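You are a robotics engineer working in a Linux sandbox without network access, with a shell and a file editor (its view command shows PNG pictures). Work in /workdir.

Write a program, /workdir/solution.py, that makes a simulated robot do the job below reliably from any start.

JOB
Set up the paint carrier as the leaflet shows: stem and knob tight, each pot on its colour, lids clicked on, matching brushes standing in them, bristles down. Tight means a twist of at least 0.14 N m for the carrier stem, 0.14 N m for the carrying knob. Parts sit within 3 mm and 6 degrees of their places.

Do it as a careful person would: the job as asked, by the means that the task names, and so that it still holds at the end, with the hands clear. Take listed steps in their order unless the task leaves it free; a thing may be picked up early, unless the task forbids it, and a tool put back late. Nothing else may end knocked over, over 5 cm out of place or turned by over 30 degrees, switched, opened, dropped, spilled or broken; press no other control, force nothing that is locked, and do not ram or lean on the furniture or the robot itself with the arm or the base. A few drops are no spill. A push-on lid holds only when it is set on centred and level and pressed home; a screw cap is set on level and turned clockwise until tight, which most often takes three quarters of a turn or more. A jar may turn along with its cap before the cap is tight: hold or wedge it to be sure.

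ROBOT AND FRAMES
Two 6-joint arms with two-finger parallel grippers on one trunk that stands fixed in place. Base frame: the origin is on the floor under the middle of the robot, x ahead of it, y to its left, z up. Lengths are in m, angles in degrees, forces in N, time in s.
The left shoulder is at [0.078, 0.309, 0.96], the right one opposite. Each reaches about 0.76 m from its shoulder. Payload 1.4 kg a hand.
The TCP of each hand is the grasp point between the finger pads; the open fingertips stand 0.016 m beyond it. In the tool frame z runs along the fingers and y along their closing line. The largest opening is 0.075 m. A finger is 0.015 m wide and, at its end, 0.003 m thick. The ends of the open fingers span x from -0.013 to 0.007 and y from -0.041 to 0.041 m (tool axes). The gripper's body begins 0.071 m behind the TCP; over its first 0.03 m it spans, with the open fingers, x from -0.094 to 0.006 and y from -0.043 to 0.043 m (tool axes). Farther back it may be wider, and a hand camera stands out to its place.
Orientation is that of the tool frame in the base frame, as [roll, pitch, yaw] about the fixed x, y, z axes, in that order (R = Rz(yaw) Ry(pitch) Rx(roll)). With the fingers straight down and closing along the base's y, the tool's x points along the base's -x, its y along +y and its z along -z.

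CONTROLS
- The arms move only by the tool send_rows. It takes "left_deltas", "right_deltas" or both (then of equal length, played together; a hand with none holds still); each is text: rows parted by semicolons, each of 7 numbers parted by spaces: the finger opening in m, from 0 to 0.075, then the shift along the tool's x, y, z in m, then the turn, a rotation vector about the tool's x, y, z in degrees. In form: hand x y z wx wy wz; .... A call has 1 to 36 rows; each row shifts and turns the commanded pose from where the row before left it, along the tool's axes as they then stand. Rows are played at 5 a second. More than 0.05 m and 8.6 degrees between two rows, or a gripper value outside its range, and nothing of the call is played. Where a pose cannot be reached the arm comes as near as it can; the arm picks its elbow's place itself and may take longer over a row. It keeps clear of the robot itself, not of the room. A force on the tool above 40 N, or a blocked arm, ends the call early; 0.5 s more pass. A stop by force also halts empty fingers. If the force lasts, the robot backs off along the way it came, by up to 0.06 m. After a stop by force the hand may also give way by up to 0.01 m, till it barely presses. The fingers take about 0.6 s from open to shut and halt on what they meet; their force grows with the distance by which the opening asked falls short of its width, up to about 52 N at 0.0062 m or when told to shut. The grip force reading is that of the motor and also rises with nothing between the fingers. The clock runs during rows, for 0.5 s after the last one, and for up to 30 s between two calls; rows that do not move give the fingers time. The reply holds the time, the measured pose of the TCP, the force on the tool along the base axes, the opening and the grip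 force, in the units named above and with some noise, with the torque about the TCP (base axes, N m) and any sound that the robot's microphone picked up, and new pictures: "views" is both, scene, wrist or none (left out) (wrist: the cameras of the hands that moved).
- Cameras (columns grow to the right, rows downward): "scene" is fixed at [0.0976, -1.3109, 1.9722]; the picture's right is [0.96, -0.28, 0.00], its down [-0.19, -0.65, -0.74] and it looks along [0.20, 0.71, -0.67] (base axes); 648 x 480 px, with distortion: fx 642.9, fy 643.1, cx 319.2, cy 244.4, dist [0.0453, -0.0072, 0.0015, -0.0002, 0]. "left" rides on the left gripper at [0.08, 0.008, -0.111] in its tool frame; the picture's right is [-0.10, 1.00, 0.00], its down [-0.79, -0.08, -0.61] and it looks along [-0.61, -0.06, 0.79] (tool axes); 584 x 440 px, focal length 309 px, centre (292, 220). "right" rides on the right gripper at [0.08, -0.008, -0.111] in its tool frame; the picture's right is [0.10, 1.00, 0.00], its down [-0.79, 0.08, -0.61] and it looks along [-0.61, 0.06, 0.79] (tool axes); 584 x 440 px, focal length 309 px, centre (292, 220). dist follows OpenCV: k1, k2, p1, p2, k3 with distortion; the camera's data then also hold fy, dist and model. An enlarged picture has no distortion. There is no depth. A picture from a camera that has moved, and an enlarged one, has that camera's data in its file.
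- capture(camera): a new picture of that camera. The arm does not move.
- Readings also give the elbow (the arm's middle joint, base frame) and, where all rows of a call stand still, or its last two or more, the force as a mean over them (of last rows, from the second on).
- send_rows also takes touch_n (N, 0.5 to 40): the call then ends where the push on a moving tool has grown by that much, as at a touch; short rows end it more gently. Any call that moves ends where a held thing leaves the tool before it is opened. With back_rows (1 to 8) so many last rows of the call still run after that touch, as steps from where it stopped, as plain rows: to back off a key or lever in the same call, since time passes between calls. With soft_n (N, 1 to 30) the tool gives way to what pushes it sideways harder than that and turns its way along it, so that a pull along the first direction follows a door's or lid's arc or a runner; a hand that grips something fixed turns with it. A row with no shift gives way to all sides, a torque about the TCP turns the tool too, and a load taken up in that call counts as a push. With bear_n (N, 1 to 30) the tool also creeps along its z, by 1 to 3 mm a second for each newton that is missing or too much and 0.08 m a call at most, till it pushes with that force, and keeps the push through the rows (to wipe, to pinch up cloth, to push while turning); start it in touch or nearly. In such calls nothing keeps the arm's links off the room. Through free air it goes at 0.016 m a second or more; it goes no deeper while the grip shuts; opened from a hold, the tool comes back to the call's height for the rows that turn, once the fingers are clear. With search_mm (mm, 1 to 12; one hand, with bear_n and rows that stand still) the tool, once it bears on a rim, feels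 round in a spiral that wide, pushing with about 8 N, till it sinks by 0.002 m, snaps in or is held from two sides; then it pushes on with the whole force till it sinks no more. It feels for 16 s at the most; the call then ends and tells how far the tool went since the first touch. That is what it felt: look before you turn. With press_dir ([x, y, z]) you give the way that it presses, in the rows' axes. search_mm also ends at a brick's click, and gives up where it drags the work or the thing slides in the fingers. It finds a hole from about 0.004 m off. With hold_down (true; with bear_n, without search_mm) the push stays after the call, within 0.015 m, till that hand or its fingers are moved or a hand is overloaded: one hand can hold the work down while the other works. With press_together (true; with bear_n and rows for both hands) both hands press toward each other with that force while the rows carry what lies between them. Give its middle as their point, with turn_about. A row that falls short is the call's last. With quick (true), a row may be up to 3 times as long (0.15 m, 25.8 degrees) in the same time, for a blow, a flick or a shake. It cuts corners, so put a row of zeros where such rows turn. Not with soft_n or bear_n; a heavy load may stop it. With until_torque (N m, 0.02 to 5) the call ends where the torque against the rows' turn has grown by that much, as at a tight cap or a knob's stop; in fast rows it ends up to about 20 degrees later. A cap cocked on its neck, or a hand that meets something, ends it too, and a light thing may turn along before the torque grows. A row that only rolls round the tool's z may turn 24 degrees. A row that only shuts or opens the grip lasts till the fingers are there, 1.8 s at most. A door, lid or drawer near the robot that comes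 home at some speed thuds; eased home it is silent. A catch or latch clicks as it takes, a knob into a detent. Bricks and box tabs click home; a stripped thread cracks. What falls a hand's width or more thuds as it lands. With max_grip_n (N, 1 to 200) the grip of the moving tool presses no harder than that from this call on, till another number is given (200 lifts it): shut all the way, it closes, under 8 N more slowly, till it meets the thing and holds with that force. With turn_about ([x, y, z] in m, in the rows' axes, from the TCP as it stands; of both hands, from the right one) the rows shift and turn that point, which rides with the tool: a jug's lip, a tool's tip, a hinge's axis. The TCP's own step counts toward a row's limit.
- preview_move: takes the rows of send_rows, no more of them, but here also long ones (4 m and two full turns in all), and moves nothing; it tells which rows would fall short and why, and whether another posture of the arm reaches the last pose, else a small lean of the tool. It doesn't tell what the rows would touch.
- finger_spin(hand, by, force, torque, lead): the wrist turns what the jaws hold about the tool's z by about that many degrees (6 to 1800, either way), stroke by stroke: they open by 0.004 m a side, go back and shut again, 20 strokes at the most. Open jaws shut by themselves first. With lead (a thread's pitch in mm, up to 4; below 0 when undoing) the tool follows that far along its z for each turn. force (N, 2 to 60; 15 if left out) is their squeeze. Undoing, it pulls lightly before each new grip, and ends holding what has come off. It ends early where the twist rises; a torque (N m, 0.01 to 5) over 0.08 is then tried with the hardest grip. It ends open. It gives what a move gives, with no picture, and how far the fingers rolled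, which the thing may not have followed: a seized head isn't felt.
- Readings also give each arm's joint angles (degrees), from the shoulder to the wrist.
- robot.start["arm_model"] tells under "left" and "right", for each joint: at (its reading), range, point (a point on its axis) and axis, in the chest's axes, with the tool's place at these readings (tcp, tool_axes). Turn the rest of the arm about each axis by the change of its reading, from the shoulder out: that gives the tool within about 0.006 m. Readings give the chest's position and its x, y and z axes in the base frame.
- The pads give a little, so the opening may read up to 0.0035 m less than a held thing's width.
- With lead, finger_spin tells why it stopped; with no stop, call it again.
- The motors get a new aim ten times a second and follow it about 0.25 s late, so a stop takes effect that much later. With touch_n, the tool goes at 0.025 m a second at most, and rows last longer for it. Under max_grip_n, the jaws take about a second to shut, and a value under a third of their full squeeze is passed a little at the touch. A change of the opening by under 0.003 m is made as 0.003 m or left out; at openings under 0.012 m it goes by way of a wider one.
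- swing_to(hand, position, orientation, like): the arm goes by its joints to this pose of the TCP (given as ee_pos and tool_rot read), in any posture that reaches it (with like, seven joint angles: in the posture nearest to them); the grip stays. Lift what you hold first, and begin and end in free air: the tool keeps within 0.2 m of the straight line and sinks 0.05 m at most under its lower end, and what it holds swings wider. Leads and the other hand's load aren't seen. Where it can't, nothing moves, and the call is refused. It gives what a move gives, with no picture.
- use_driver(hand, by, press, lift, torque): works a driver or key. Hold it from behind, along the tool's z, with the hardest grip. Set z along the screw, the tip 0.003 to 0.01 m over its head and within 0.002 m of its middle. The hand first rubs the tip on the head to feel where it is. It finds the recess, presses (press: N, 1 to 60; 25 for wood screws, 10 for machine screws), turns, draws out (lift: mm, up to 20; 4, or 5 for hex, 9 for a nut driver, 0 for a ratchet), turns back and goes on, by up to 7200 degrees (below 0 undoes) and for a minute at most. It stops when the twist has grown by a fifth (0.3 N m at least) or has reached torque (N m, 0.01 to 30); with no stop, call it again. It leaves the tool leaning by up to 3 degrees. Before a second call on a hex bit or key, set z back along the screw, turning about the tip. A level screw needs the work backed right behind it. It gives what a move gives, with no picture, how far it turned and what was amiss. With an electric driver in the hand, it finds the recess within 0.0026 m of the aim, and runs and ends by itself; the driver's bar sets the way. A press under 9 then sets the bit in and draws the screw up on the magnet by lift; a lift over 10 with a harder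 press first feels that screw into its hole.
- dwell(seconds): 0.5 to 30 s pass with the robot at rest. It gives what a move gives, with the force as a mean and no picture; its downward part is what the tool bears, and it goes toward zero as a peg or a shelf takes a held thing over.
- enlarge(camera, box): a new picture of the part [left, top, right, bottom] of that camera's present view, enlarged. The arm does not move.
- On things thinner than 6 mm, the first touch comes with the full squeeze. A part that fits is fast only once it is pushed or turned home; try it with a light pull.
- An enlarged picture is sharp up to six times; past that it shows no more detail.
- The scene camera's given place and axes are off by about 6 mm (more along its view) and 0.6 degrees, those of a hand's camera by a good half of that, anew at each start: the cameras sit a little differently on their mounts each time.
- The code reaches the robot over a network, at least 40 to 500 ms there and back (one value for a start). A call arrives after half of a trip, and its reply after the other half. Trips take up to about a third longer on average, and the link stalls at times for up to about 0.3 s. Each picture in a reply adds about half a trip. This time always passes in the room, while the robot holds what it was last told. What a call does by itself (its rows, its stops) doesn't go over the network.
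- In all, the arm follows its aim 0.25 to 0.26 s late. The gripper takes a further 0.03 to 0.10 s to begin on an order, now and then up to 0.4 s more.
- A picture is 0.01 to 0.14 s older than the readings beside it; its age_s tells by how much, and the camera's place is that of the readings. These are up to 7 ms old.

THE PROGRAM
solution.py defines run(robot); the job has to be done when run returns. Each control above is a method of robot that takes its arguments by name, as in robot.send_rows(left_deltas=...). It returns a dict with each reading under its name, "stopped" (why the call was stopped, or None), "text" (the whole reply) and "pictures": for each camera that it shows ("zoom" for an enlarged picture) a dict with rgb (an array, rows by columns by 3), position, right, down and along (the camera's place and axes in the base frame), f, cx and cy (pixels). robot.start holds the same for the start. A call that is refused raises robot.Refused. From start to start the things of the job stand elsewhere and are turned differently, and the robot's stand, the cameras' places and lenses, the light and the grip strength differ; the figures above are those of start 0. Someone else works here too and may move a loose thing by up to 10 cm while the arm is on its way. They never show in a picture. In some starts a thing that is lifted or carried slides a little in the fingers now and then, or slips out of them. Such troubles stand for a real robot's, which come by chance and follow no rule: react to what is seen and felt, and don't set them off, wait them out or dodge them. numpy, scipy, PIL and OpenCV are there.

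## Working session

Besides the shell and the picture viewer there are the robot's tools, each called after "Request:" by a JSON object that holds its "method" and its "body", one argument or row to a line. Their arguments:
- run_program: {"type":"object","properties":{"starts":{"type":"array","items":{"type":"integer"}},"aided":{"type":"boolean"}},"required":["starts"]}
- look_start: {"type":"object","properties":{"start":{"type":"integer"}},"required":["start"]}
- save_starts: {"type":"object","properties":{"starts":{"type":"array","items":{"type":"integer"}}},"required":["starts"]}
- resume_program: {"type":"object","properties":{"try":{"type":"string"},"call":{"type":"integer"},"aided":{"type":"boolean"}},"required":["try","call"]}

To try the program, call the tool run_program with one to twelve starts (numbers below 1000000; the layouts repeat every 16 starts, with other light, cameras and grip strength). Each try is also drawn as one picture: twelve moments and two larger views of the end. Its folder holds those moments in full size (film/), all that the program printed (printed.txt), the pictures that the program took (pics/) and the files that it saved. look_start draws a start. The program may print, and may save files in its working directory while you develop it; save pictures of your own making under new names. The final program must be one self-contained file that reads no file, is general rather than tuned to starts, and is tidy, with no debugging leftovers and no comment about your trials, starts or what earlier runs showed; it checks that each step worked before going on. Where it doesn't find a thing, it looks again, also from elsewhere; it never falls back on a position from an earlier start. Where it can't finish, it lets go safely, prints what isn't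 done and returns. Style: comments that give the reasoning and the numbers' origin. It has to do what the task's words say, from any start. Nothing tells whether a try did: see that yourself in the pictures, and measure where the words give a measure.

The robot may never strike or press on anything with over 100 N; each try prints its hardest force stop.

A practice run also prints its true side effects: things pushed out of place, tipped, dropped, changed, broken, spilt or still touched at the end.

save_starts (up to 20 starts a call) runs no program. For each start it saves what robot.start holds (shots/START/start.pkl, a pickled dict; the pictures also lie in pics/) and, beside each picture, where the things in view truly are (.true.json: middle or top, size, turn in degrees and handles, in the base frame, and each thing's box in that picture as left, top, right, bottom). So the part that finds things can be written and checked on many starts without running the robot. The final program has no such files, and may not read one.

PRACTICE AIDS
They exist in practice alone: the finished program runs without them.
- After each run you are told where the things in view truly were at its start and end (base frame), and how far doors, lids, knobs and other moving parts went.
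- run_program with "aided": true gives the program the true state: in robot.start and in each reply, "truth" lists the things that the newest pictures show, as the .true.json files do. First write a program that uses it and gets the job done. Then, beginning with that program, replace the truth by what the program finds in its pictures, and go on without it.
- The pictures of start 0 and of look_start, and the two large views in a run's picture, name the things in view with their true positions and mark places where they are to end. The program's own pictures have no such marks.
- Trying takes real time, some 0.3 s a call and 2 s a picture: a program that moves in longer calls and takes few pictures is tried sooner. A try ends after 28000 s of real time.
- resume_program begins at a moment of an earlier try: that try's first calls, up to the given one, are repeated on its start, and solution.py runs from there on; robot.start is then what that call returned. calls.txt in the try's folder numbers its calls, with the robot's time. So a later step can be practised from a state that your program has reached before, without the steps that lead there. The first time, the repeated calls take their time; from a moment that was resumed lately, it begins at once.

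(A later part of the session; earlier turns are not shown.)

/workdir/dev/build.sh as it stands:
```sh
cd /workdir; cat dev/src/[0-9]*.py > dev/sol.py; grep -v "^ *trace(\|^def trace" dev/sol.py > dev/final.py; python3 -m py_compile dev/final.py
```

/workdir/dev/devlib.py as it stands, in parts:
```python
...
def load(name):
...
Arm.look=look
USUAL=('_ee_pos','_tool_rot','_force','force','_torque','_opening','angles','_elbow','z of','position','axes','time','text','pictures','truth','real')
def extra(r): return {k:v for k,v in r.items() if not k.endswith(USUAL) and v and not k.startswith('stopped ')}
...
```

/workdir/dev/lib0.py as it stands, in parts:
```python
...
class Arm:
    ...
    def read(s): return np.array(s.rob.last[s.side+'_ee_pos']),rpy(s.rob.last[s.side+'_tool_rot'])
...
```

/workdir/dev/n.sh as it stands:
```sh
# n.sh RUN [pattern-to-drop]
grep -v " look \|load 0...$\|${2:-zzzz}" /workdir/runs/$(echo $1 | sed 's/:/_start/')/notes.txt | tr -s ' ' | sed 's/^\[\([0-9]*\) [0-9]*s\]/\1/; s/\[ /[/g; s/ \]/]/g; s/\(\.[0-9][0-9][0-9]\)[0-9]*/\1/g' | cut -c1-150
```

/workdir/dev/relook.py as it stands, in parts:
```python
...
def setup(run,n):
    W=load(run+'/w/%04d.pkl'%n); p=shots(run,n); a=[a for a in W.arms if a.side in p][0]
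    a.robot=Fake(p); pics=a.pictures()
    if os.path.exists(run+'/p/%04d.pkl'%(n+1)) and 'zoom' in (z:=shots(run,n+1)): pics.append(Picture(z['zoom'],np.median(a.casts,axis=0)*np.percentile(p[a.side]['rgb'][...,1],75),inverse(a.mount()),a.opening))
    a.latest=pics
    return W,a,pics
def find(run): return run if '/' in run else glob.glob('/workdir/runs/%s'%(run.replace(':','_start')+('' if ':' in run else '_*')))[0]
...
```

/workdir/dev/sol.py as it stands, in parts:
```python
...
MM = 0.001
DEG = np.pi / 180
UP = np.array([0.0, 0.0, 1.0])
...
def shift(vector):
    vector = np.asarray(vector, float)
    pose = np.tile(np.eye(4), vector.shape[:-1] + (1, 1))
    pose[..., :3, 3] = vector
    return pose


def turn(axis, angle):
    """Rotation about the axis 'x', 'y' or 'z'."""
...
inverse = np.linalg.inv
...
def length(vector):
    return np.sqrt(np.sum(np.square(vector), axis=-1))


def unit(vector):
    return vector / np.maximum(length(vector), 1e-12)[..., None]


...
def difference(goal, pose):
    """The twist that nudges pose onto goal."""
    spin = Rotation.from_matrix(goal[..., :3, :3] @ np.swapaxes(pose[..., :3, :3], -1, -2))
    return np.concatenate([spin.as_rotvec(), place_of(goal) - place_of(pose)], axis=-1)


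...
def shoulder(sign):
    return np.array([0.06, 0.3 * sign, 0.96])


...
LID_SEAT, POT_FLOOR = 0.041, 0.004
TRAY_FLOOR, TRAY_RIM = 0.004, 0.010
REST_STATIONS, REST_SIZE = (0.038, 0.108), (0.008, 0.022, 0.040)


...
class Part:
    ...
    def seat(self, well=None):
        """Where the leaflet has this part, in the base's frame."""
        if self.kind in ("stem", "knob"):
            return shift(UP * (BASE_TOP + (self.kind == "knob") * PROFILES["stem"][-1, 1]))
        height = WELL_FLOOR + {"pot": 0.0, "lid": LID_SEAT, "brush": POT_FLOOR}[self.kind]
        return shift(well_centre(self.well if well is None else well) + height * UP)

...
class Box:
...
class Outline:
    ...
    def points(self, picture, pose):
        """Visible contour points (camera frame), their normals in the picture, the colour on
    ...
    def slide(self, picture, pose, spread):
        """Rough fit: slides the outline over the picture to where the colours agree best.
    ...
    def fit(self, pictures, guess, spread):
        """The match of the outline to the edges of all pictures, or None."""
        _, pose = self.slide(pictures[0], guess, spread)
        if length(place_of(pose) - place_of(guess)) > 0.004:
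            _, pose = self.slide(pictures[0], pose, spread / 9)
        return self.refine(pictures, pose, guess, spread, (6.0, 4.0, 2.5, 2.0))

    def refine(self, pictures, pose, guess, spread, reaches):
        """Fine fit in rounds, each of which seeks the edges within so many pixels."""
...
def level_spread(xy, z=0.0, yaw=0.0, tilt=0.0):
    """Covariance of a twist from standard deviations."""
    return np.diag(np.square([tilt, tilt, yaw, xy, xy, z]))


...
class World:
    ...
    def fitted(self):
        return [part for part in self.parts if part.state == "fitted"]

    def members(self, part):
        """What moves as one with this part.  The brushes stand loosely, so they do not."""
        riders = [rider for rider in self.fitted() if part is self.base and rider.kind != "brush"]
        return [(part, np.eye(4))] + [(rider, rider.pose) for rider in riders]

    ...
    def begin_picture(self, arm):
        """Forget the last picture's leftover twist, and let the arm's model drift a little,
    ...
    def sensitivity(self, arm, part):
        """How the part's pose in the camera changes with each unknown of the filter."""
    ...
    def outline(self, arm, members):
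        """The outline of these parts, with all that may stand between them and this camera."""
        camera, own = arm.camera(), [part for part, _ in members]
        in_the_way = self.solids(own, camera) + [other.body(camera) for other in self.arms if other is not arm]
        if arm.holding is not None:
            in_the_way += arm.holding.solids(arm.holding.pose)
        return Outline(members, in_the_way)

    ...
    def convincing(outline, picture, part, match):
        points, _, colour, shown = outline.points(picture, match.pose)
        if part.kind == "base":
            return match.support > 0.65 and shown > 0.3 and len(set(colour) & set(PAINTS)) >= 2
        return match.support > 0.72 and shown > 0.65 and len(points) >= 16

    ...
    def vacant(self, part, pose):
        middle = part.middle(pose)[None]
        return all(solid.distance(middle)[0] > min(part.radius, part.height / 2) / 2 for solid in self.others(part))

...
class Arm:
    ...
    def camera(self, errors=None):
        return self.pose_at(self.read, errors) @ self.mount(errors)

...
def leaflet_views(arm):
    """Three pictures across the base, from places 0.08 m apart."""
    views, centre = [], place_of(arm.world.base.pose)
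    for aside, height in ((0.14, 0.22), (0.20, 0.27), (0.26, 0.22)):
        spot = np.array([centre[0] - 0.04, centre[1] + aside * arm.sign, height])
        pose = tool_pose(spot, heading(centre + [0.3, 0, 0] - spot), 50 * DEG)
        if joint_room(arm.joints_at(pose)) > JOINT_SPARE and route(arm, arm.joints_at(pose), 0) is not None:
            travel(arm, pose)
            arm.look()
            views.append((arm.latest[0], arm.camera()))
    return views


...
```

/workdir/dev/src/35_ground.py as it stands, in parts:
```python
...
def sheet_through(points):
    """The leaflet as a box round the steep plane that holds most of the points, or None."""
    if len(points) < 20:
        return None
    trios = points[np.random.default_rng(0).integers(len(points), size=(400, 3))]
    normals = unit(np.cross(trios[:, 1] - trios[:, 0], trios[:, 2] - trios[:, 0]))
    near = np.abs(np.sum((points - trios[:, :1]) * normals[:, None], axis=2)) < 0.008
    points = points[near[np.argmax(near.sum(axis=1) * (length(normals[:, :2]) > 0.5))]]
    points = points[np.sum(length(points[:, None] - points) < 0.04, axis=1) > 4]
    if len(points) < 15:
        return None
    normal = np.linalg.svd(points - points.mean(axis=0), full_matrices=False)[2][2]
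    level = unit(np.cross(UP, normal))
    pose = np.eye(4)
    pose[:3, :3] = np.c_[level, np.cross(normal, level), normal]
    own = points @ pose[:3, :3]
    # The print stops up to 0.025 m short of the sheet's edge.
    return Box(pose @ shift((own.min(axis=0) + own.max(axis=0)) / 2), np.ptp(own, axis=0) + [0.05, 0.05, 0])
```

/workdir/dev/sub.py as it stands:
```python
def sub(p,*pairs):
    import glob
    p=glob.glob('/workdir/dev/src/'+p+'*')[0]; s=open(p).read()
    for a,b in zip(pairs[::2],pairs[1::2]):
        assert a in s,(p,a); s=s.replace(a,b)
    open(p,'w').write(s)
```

View /workdir/dev/m.png

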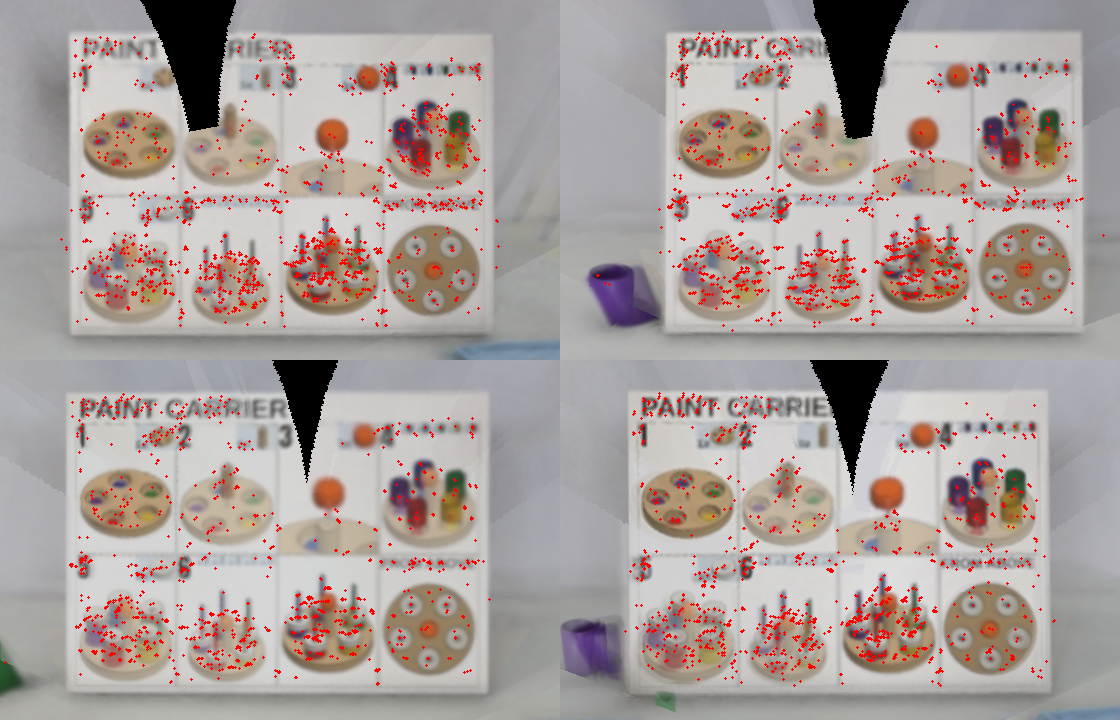

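```bash
cd /workdir; cat > /tmp/e.py <<'EOF'
import sys; sys.path.insert(0,'/workdir/dev')
from sub import sub
s=open('/workdir/dev/src/35_ground.py').read(); i=s.index('    points = points[np.sum(length(points[:, None] - points)')
s=s[:i]+'''    if len(points) < 20:
        return None
    normal = np.linalg.svd(points - points.mean(axis=0), full_matrices=False)[2][2]
    normal *= np.sign(normal[0])
    level = unit(np.cross(UP, normal))
    pose = np.eye(4)
    pose[:3, :3] = np.c_[level, np.cross(normal, level), normal]
    middle = np.percentile(points @ pose[:3, :3], [1, 99], axis=0).mean(axis=0)
    middle[1] = LEAFLET_SIZE[1] / 2 - middle[2] * pose[2, 2] / pose[2, 1]     # it stands on the table
    return Box(pose @ shift(middle + LEAFLET_SIZE[2] / 2 * UP), LEAFLET_SIZE)
'''
open('/workdir/dev/src/35_ground.py','w').write(s)
sub('20','''TRAY_FLOOR, TRAY_RIM = 0.004, 0.010
''','''TRAY_FLOOR, TRAY_RIM = 0.004, 0.010
LEAFLET_SIZE = (0.425, 0.31, 0.08)      # an A3 sheet and the prop behind it
''')
sub('60','''np.array([centre[0] - 0.04, centre''','''np.array([max(centre[0] - 0.04, 0.36), centre''',
'''    """Three pictures across the base, from places 0.08 m apart."""''','''    """Three pictures across the base, from places 0.08 m apart and clear of the shoulder."""''')
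EOF
python3 /tmp/e.py; sh dev/build.sh; grep "^\[30[0-9] \|^\[31[0-2] " runs/027_start11/notes.txt | cut -c1-120;  grep "^\[27[4-9] " runs/027_start12/notes.txt | cut -c1-120; grep "^\[80[0-9] " runs/027_start16/notes.txt | cut -c1-120; python3 dev/relook.py 027:11 303 303l 309 027:12 278 027:16 808 027:10 1107
```

```text
[303 621s] look 303 right 0.77 seen 4    ['base']
[303 621s] SETBACK the base is not seen where it was
[305 626s] look 305 right 0.18 seen 5 base   
[307 629s] look 307 right 0.69 seen 1    ['base']
[307 629s] SETBACK the base is not seen where it was
[309 633s] look 309 right 0.22 seen 6 base   
[311 636s] look 311 right 0.67 seen 1    ['base']
[311 636s] SETBACK the base is not seen where it was
[275 526s] stroke -72 [-6.  -1.4  5.4] 0.05 [-0.47 -0.71 -2.01] 150 [ 0.2  -0.27  0.05]
[278 533s] look 278 right 0.77 seen 1    ['base']
[278 533s] SETBACK the base is not seen where it was
[800 1632s] look 800 right 0.18 seen 2 base   
[808 1646s] look 808 right 1.73 seen 0    ['base']
[808 1646s] SETBACK the base is not seen as it was turned
303 ['purple pot', 'yellow pot', 'green pot', 'lid'] miss ['base']
303 ['purple pot', 'yellow pot', 'green pot', 'lid'] miss ['base']
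309 ['base', 'lid', 'yellow pot', 'purple pot', 'lid', 'green pot'] miss []
278 ['purple pot'] miss ['base']
808 [] miss ['base']
1107 [] miss ['base']
```

View /workdir/dev/m.png

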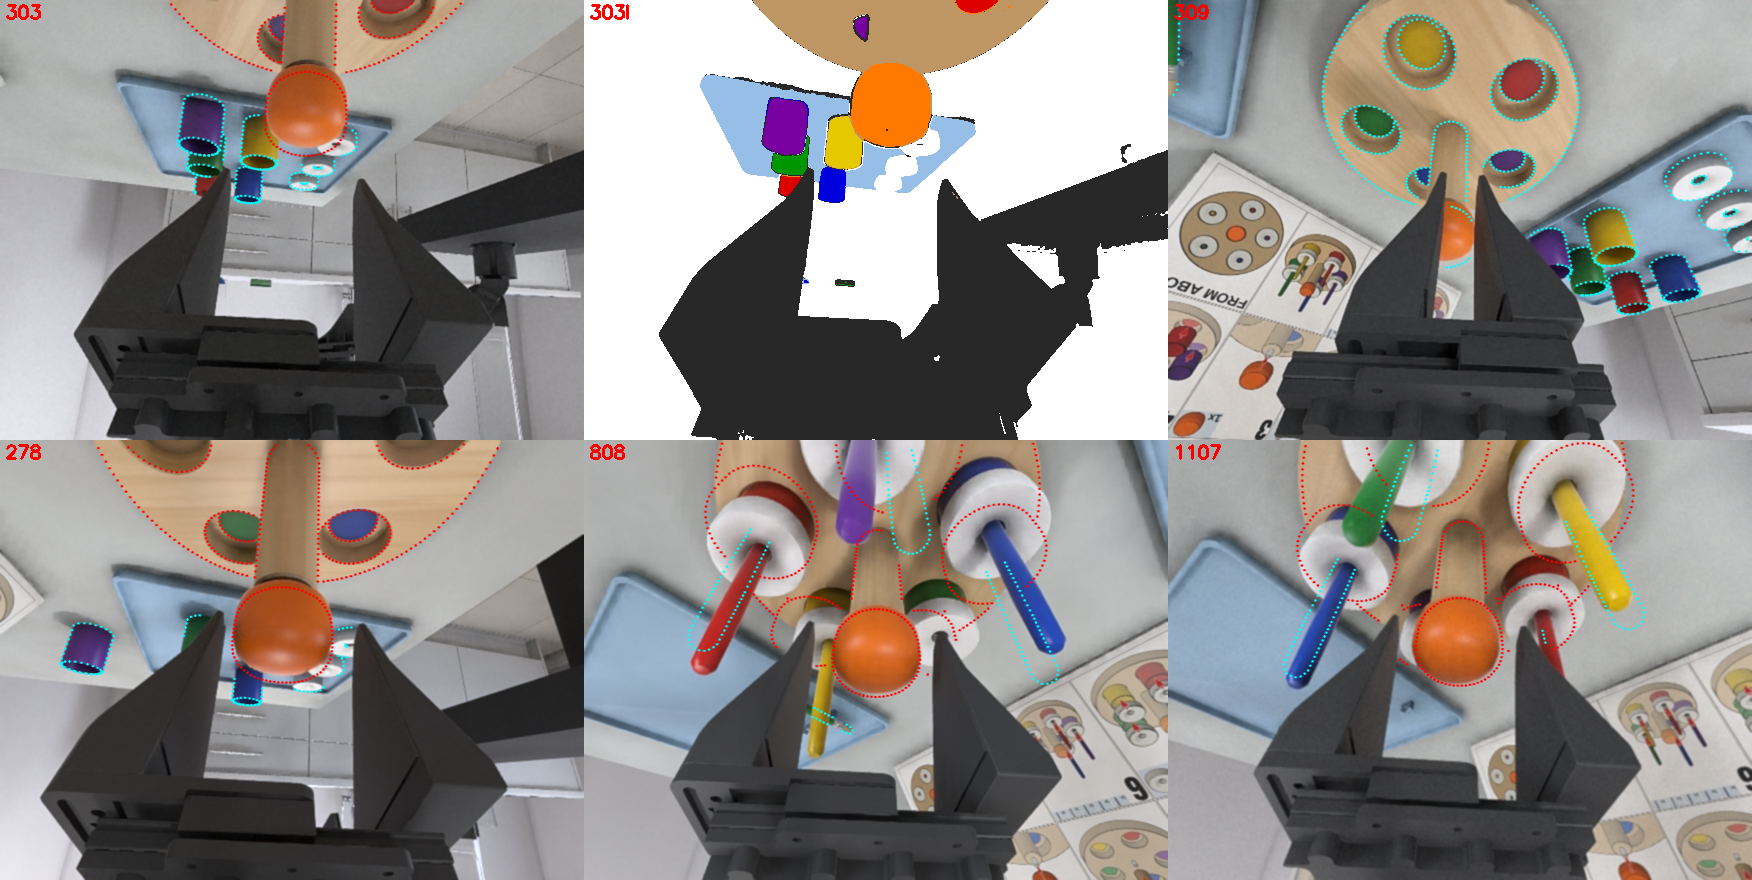

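```bash
cd /workdir; sh dev/n.sh 027:11 | grep "gauge" | cut -c1-50 | tr '\n' ';'; cat > /tmp/c.py <<'EOF'
import sys; sys.path.insert(0,'/workdir/dev')
from devlib import *
from relook import *
for r,n in (('027:11',303),('027:12',278),('027:16',808),('027:10',1107)):
    W,a,pics=setup(find(r),n); W.begin_picture(a); part=W.base; guess=inverse(a.camera())@part.pose; o=W.outline(a,W.members(part))
    link=W.sensitivity(a,part); spread=2*link@W.spread@link.T+level_spread(1.5*MM,1.5*MM,1.5*DEG,1.5*DEG)
    ag,sl=o.slide(pics[0],guess,spread); m=o.fit(pics,guess,spread); m2=o.refine(pics,guess,guess,spread,(6,4,2.5,2)); U=np.repeat([DEG,MM],3)
    print(r,n,'knob',(W.knob.pose-W.knob.seat())[2,3],'slide',ag,difference(sl,guess)/U,m.support,difference(m.pose,guess)/U,m2.support)
    print([ (y,round(o.fit(pics,guess@turn('z',y*DEG),spread).support,2)) for y in (-10,-5,5,10,15)], o.points(pics[0],guess)[3])
EOF
python3 /tmp/c.py
```

```text
99 gauge stem [0.23 0.1 3.98] 0.3 0.89;109 gauge stem [-0.2 0.35 3.87] 0.7 0.94;114 gauge stem [-0.25 0.3 3.7] 0.2 0.94;119 gauge stem [-0.32 0.25 3.09] 0.6 0.95;131 gauge stem [0.02 -1.08 -1.7] 0.1 0.91;137 gauge stem [0.47 0.4 3.21] 0.6 0.94;146 gauge stem [-0.51 0.43 -1.62] 0.4 0.92;152 gauge stem [-0.69 -0.39 4.22] 0.8 0.90;160 gauge stem [-0.38 0.43 0.98] 0.7 0.91;165 gauge stem [-0.36 0.28 0.36] 0.8 0.93;170 gauge stem [0.44 0.33 0.17] 0.7 0.89;174 gauge stem [0.5 0.21 0.21] 0.3 0.92;201 gauge knob [-0.18 -0.03 7.11] 0.3 0.97;210 gauge knob [0.31 -0.4 6.79] 0.8 0.87;216 gauge knob [-0.64 -0.26 8.19] 0.5 0.86;222 gauge knob [1.65 -0.16 7.53] 0.7 0.85;228 gauge knob [0.1 -0.46 7.68] 0.4 0.84;235 gauge knob [1.87 -0.58 7.59] 1.0 0.87;242 gauge knob [2.15 -0.29 6.64] 0.7 0.87;249 gauge knob [1.3 -1.17 9.9] 1.0 0.88;256 gauge knob [3.44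 -0.13 7.85] 0.8 0.87;264 gauge knob [2.83 -1.09 8.12] 1.1 0.88;271 gauge knob [3.89 0.22 6.38] 0.9 0.90;278 gauge knob [2.9 -0.96 7.63] 1.1 0.90;284 gauge knob [3.23 0.03 4.68] 1.2 0.85;290 gauge knob [4.54 -0.67 3.73] 1.4 0.85;297 gauge knob [5.19 -0.17 6.06] 1.2 0.82;027:11 303 knob 0.006060787970554135 slide 0.5784946236559138 [-0.21  0.14 -0.46  0.57 -0.84 -0.55] 0.8579545454545454 [-1.4   0.07  0.31  1.67 -3.59  2.67] 0.8628571428571429
[(-10, np.float64(0.64)), (-5, np.float64(0.84)), (5, np.float64(0.7)), (10, np.float64(0.7)), (15, np.float64(0.72))] 0.2831050228310502
027:12 278 knob 0.005781874965555725 slide 0.5612068965517241 [-0.1   0.    0.   -0.   -0.45 -0.19] 0.7573099415204678 [-1.33  0.73 -0.59 -0.52 -1.59  2.98] 0.7514619883040936
[(-10, np.float64(0.54)), (-5, np.float64(0.57)), (5, np.float64(0.77)), (10, np.float64(0.53)), (15, np.float64(0.5))] 0.46153846153846156
027:16 808 knob 0.0 slide 0.3883928571428571 [-0.17 -0.02  0.02 -0.   -1.48 -1.44] 0.4161676646706587 [ 0.14  0.19 -0.09  0.34 -1.87 -0.99] 0.4174174174174174
[(-10, np.float64(0.43)), (-5, np.float64(0.41)), (5, np.float64(0.46)), (10, np.float64(0.75)), (15, np.float64(0.75))] 0.2627052384675528
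027:10 1107 knob 0.0 slide 0.4333333333333332 [-0.17  0.34 -0.11 -1.9  -1.45 -1.39] 0.5401929260450161 [-0.03  1.07 -1.04 -1.66 -1.09 -1.77] 0.5206349206349207
[(-10, np.float64(0.46)), (-5, np.float64(0.47)), (5, np.float64(0.75)), (10, np.float64(0.76)), (15, np.float64(0.49))] 0.2545454545454545
```

```bash
cd /workdir; cat > /tmp/e.py <<'EOF'
import sys; sys.path.insert(0,'/workdir/dev')
from sub import sub
sub('30','''        """What moves as one with this part.  The brushes stand loosely, so they do not."""
        riders = [rider for rider in self.fitted() if part is self.base and rider.kind != "brush"]
''','''        """What is rigidly joined to this part.  The brushes stand loosely, so they never are."""
        riders = [rider for rider in self.fitted() if part is self.base and rider.fast and rider.kind != "brush"]
''',
'''        if part is self.base and part.pose is not None:
            yield from part.pose @ turn("z", np.arange(-60, 20, 4) * DEG)
''','',
'''        match = outline.fit(pictures, guess, spread)
        if match and match.support > 0.55:''','''        # Only the base shows its yaw, and a fit catches a yaw that is off by a few degrees at most.
        steps = int(2 * np.sqrt(np.diag(self.spread)[self.slot[part]][2]) / (5 * DEG)) * (part is self.base)
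        match = best_of(outline.fit(pictures, guess @ turn("z", 5 * DEG * step), spread)
                        for step in range(-steps, steps + 1))
        if match and match.support > 0.55:''',
'''        matches = [match for match in matches if match and self.convincing(outline, picture, part, match)
                   and self.vacant(part, camera @ match.pose)]
        if not matches:
            return False
        match = max(matches, key=lambda match: match.support)
''','''        match = best_of(match for match in matches if match and self.convincing(outline, picture, part, match)
                        and self.vacant(part, camera @ match.pose))
        if match is None:
            return False
''')
sub('20','''def pixel_motion(''','''def best_of(matches):
    return max(filter(None, matches), key=lambda match: match.support, default=None)


def pixel_motion(''')
sub('85','0.004, 4 * DEG)','0.004, 11 * DEG)')
EOF
python3 /tmp/e.py; sh dev/build.sh; sh dev/n.sh 027:10 "lower" | awk '$1>=796 && $1<=830 || $1>=915 && $1<=1012' | cut -c1-75 | tr '\n' ';'; grep " look " runs/027_start10/notes.txt | awk '$4>=796 && $4<=816' | cut -d']' -f2| tr '\n' ';'
```

```text
796 gauge lid [0.48 -0.82 -0.16] 0.4 0.93;796 MOVE 4.4 purple brush right 4 lean -46 turn 0.0 None;807 load 0.70 [-0.17 0.01 0.21 0.53 -0. 3.17];807 held [-0.15 -0.16 0.16 -1.91 0.71 2.35] 0.009;810 load 0.81 [8.69 2.04 0.54 5.53 -19.47 -0.89];811 ! {'stopped': 'stopped in row 15 (right hand): the force on the tool pa;811 SETBACK stopped in row 15 (right hand): the force on the tool passed it;812 ! {'stops so far': '1, the hardest at 40 N'};813 ! {'stopped': 'stopped in row 3 (right hand): the force on the tool pas;813 SETBACK stopped in row 3 (right hand): the force on the tool passed its;814 ! {'stops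 so far': '2, the hardest at 40 N'};817 ! {'stops so far': '2, the hardest at 40 N'};818 ! {'stops so far': '2, the hardest at 40 N'};819 ! {'stops so far': '2, the hardest at 40 N'};821 line_up [1.18 0.2 55.86] 0.3;822 ! {'stops so far': '2, the hardest at 40 N'};823 ! {'stops so far': '2, the hardest at 40 N'};825 line_up [-0.08 -0.76 55.92] 0.4;826 ! {'stops so far': '2, the hardest at 40 N'};827 ! {'stops so far': '2, the hardest at 40 N'};828 ! {'stops so far': '2, the hardest at 40 N'};829 ! {'stops so far': '2, the hardest at 40 N'};830 ! {'stops so far': '2, the hardest at 40 N'};915 gauge blue brush [0. 0.59 -1.92] 0.3 0.77;915 MOVE 1.5 red brush right 0 lean -46 turn 0.0 None;916 ! {'stops so far': '2, the hardest at 40 N'};917 ! {'stops so far': '2, the hardest at 40 N'};920 ! {'stops so far': '2, the hardest at 40 N'};922 ! {'stops so far': '2, the hardest at 40 N'};923 ! {'stops so far': '2, the hardest at 40 N'};924 ! {'stops so far': '2, the hardest at 40 N'};925 ! {'stops so far': '2, the hardest at 40 N'};927 load 0.79 [9.21 1.43 0.49 3.37 -17.26 -0.04];927 held [-0.52 9.31 -0.47 13.9 2. 10.59] 0.009;928 ! {'stops so far': '2, the hardest at 40 N'};930 load 0.81 [0.17 0.97 -0.15 2.29 -0.54 0.09];931 ! {'stops so far': '2, the hardest at 40 N'};932 ! {'stops so far': '2, the hardest at 40 N'};933 ! {'stops so far': '2, the hardest at 40 N'};934 ! {'stops so far': '2, the hardest at 40 N'};936 line_up [1.6 -0.66 55.95] 0.4;937 ! {'stops so far': '2, the hardest at 40 N'};938 ! {'stops so far': '2, the hardest at 40 N'};940 line_up [1.6 -0.98 56.98] 0.5;941 ! {'stops so far': '2, the hardest at 40 N'};942 ! {'stops so far': '2, the hardest at 40 N'};944 line_up [0.84 0.03 56.61] 0.3;945 ! {'stops so far': '2, the hardest at 40 N'};946 ! {'stops so far': '2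, the hardest at 40 N'};947 ! {'stops so far': '2, the hardest at 40 N'};948 ! {'stops so far': '2, the hardest at 40 N'};949 ! {'stops so far': '2, the hardest at 40 N'};951 in [4.53 -1. 49.74];952 ! {'stops so far': '2, the hardest at 40 N'};953 ! {'stops so far': '2, the hardest at 40 N'};954 ! {'stops so far': '2, the hardest at 40 N'};955 ! {'stops so far': '2, the hardest at 40 N'};956 ! {'stops so far': '2, the hardest at 40 N'};957 ! {'stops so far': '2, the hardest at 40 N'};958 ! {'stops so far': '2, the hardest at 40 N'};960 line_up [-0.24 1.65 55.68] 0.5;961 ! {'stops so far': '2, the hardest at 40 N'};962 ! {'stops so far': '2, the hardest at 40 N'};964 line_up [-0.02 1. 54.98] 0.4;965 ! {'stops so far': '2, the hardest at 40 N'};966 ! {'stops so far': '2, the hardest at 40 N'};967 ! {'stops so far': '2, the hardest at 40 N'};968 ! {'stops so far': '2, the hardest at 40 N'};970 load 0.90 [-0.74 0.01 -0.02 0.07 1.57 0.57];970 in [3.24 0.86 49.61];971 ! {'stops so far': '2, the hardest at 40 N'};972 ! {'stops so far': '2, the hardest at 40 N'};973 ! {'stops so far': '2, the hardest at 40 N'};975 line_up [-1.25 -0.54 54.09] 0.4;976 ! {'stops so far': '2, the hardest at 40 N'};977 ! {'stops so far': '2, the hardest at 40 N'};979 line_up [-0.09 0.9 55.17] 0.3;980 ! {'stops so far': '2, the hardest at 40 N'};981 ! {'stops so far': '2, the hardest at 40 N'};982 ! {'stops so far': '2, the hardest at 40 N'};983 ! {'stops so far': '2, the hardest at 40 N'};984 ! {'stops so far': '2, the hardest at 40 N'};985 ! {'stops so far': '2, the hardest at 40 N'};986 ! {'stops so far': '2, the hardest at 40 N'};987 ! {'stops so far': '2, the hardest at 40 N'};989 in [0.8 -1.55 0.9];990 ! {'stops so far': '2, the hardest at 40 N'};992 ! {'stops so far': '2, the hardest at 40 N'};993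 ! {'stops so far': '2, the hardest at 40 N'};994 gauge red brush [0.58 0.41 -3.21] 1.9 1.00;994 MOVE 2.5 purple brush left 4 lean -46 turn 0.0 None;995 ! {'stops so far': '2, the hardest at 40 N'};996 ! {'stops so far': '2, the hardest at 40 N'};999 ! {'stops so far': '2, the hardest at 40 N'};1001 ! {'stops so far': '2, the hardest at 40 N'};1002 ! {'stops so far': '2, the hardest at 40 N'};1003 ! {'stops so far': '2, the hardest at 40 N'};1004 ! {'stops so far': '2, the hardest at 40 N'};1005 ! {'stops so far': '2, the hardest at 40 N'};1006 ! {'stops so far': '2, the hardest at 40 N'};1007 ! {'stops so far': '2, the hardest at 40 N'};1008 ! {'stops so far': '2, the hardest at 40 N'};1010 load 0.71 [8.87 -2.54 -0.42 -7.01 -21.19 3.9];1010 held [1.4 9.05 1.23 14.92 -5.6 15.88] 0.009;1010 SETBACK the left hand has no room or reach for this grip on the purple;1011 ! {'stops so far': '2, the hardest at 40 N'};1012 ! {'stops so far': '2, the hardest at 40 N'}; look 796 right 0.19 seen 1 base   ; look 799 right 0.26 seen 5    ; look 802 right 0.16 seen 4    ; look 806 right 0.44 seen 5    ; look 809 right 0.51 seen 2 base   ; look 815 right 0.52 seen 5 base   ;
```

```bash
cd /workdir; sed -i "s/'truth','real')/'truth','real','so far')/" dev/devlib.py; sed -i 's/ look \\|/ look \\|! {.stops so far\\|/' dev/n.sh; python3 dev/relook.py 027:10 806z 809 809z 815 926z 1009z >/dev/null; cat > dev/calls.py <<'EOF'
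import sys; sys.path.insert(0,'/workdir/dev')
from devlib import *
from relook import find
L=pickle.load(open(find(sys.argv[1])+'/log.pkl','rb')); names=sys.argv[4:]
for n in range(int(sys.argv[2]),int(sys.argv[3])+1):
    k,a,r=L[n]
    if k=='send_rows':
        s='left' if 'left_deltas' in a else 'right'
        print(n,s[0],a[s+'_deltas'].count(';')+1,'rows',r[s+'_ee_pos'],'q',[round(x) for i,x in enumerate(r[s+'_joint angles']) if i!=2],'F',r[s+'_contact_force'],'o',r[s+'_opening'],str(extra(r) or '')[:110])
    elif k=='capture': print(n,'pic',[(t['name'][:9],t['centre'],t['yaw'],t['tilt']) for t in r.get('truth',[]) if any(x in t['name'] for x in names)])
EOF
python3 dev/calls.py 027:10 803 815 "purple stubby"
```

```text
803 r 3 rows [0.4774, -0.4572, 0.7748] q [-23, 33, 128, -28, 80, -11] F [0.3, 0.8, 1.7] o 0.0265 
804 r 1 rows [0.4774, -0.4584, 0.7747] q [-23, 33, 128, -28, 80, -11] F [0.5, -0.6, -0.8] o 0.0091 
805 r 4 rows [0.4775, -0.4579, 0.7918] q [-23, 30, 128, -24, 80, -11] F [-0.8, 0.0, -2.2] o 0.0091 
806 pic [('purple st', [0.544, -0.461, 0.773], -98.0, 90)]
808 r 23 rows [0.5405, -0.035, 0.9627] q [13, 55, 46, 68, 46, 101] F [6.4, -0.4, 0.0] o 0.0091 
809 pic [('purple st', [0.542, -0.034, 0.893], -172.0, 1)]
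811 r 36 rows [0.5293, -0.0116, 0.9804] q [21, 60, 23, 74, 64, 54] F [1.0, 0.8, 0.4] o 0.0091 {'stopped': 'stopped in row 15 (right hand): the force on the tool passed its limit at 40 N (the readings are 
812 r 5 rows [0.5268, -0.0124, 0.9794] q [21, 60, 23, 75, 64, 54] F [1.2, -0.2, 0.3] o 0.0091 
813 r 9 rows [0.5272, -0.0123, 0.9697] q [21, 61, 23, 75, 64, 54] F [3.6, 0.9, 1.3] o 0.0091 {'stopped': 'stopped in row 3 (right hand): the force on the tool passed its limit at 40 N (the readings are f
814 r 33 rows [0.5305, -0.0149, 0.9711] q [45, 54, 42, 71, 126, -102] F [2.6, 5.4, 0.0] o 0.0091 
815 pic [('purple st', [0.535, -0.022, 0.892], 57.0, 10)]
```

View /workdir/dev/m.png

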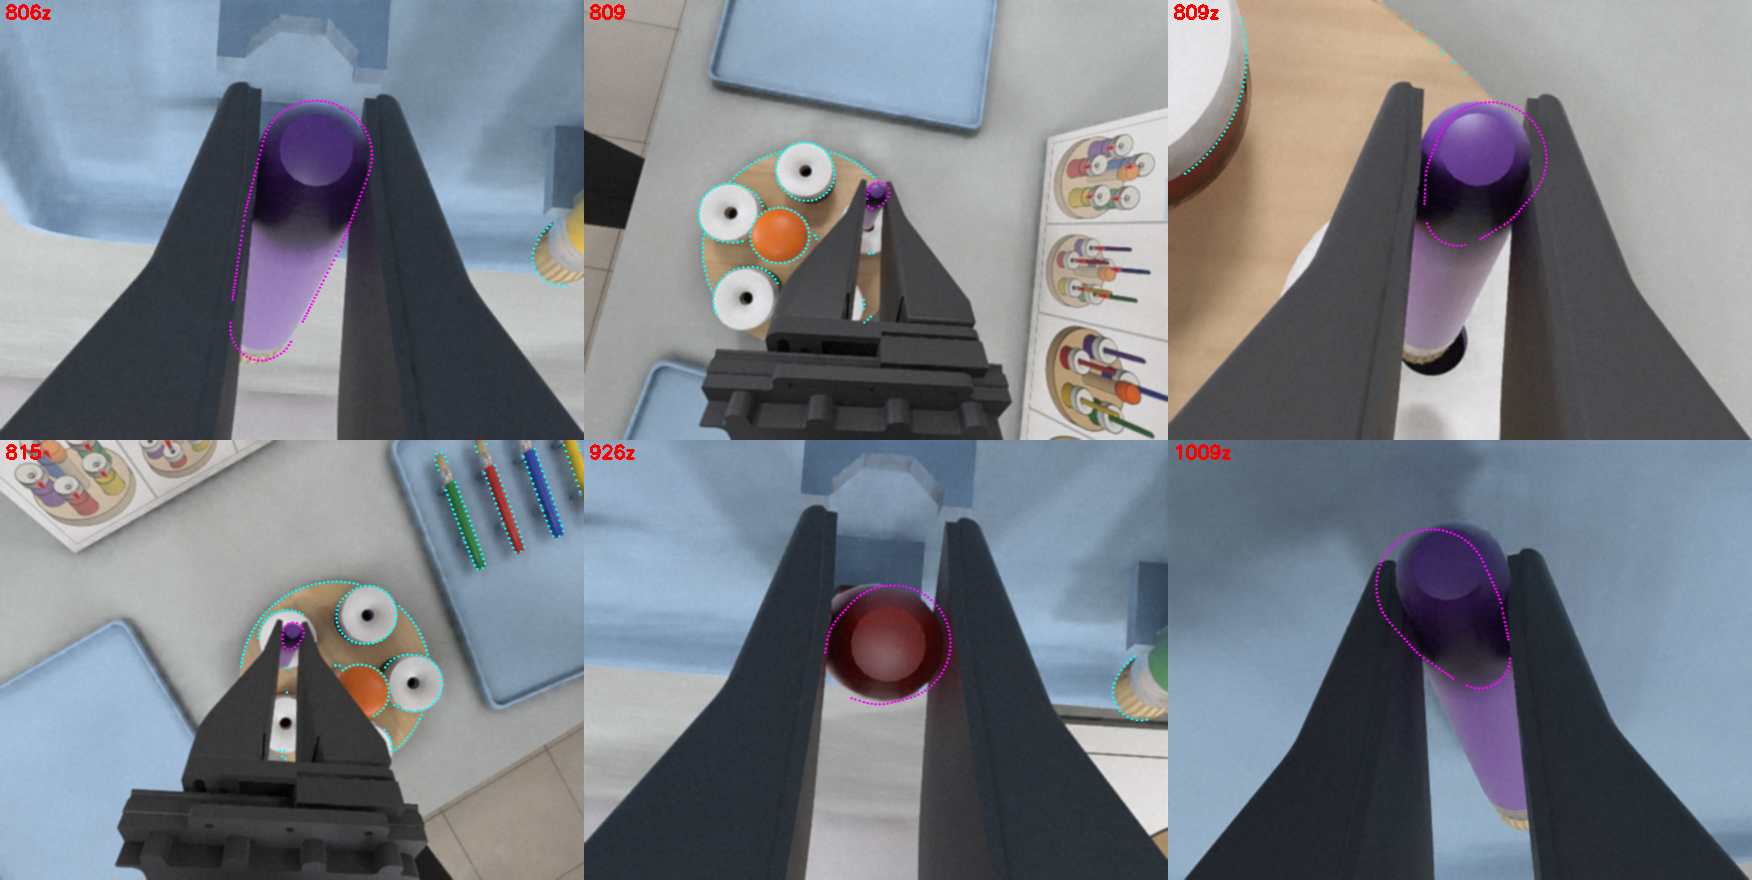

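```bash
cd /workdir; ls; wc -l dev/src/*.py; cat dev/build.sh
```

```text
dev
pics
runs
shots
solution.py
start0
     9 dev/src/00_head.py
     1 dev/src/05_trace.py
   240 dev/src/10_geometry.py
   382 dev/src/20_vision.py
   309 dev/src/30_world.py
    90 dev/src/35_ground.py
   208 dev/src/40_arm.py
   136 dev/src/50_paths.py
   108 dev/src/60_survey.py
    39 dev/src/65_check.py
   111 dev/src/70_grips.py
   231 dev/src/80_skills.py
   123 dev/src/85_screw.py
   156 dev/src/90_plan.py
  2143 total
cd /workdir; cat dev/src/[0-9]*.py > dev/sol.py; grep -v "^ *trace(\|^def trace" dev/sol.py > dev/final.py; python3 -m py_compile dev/final.py
```

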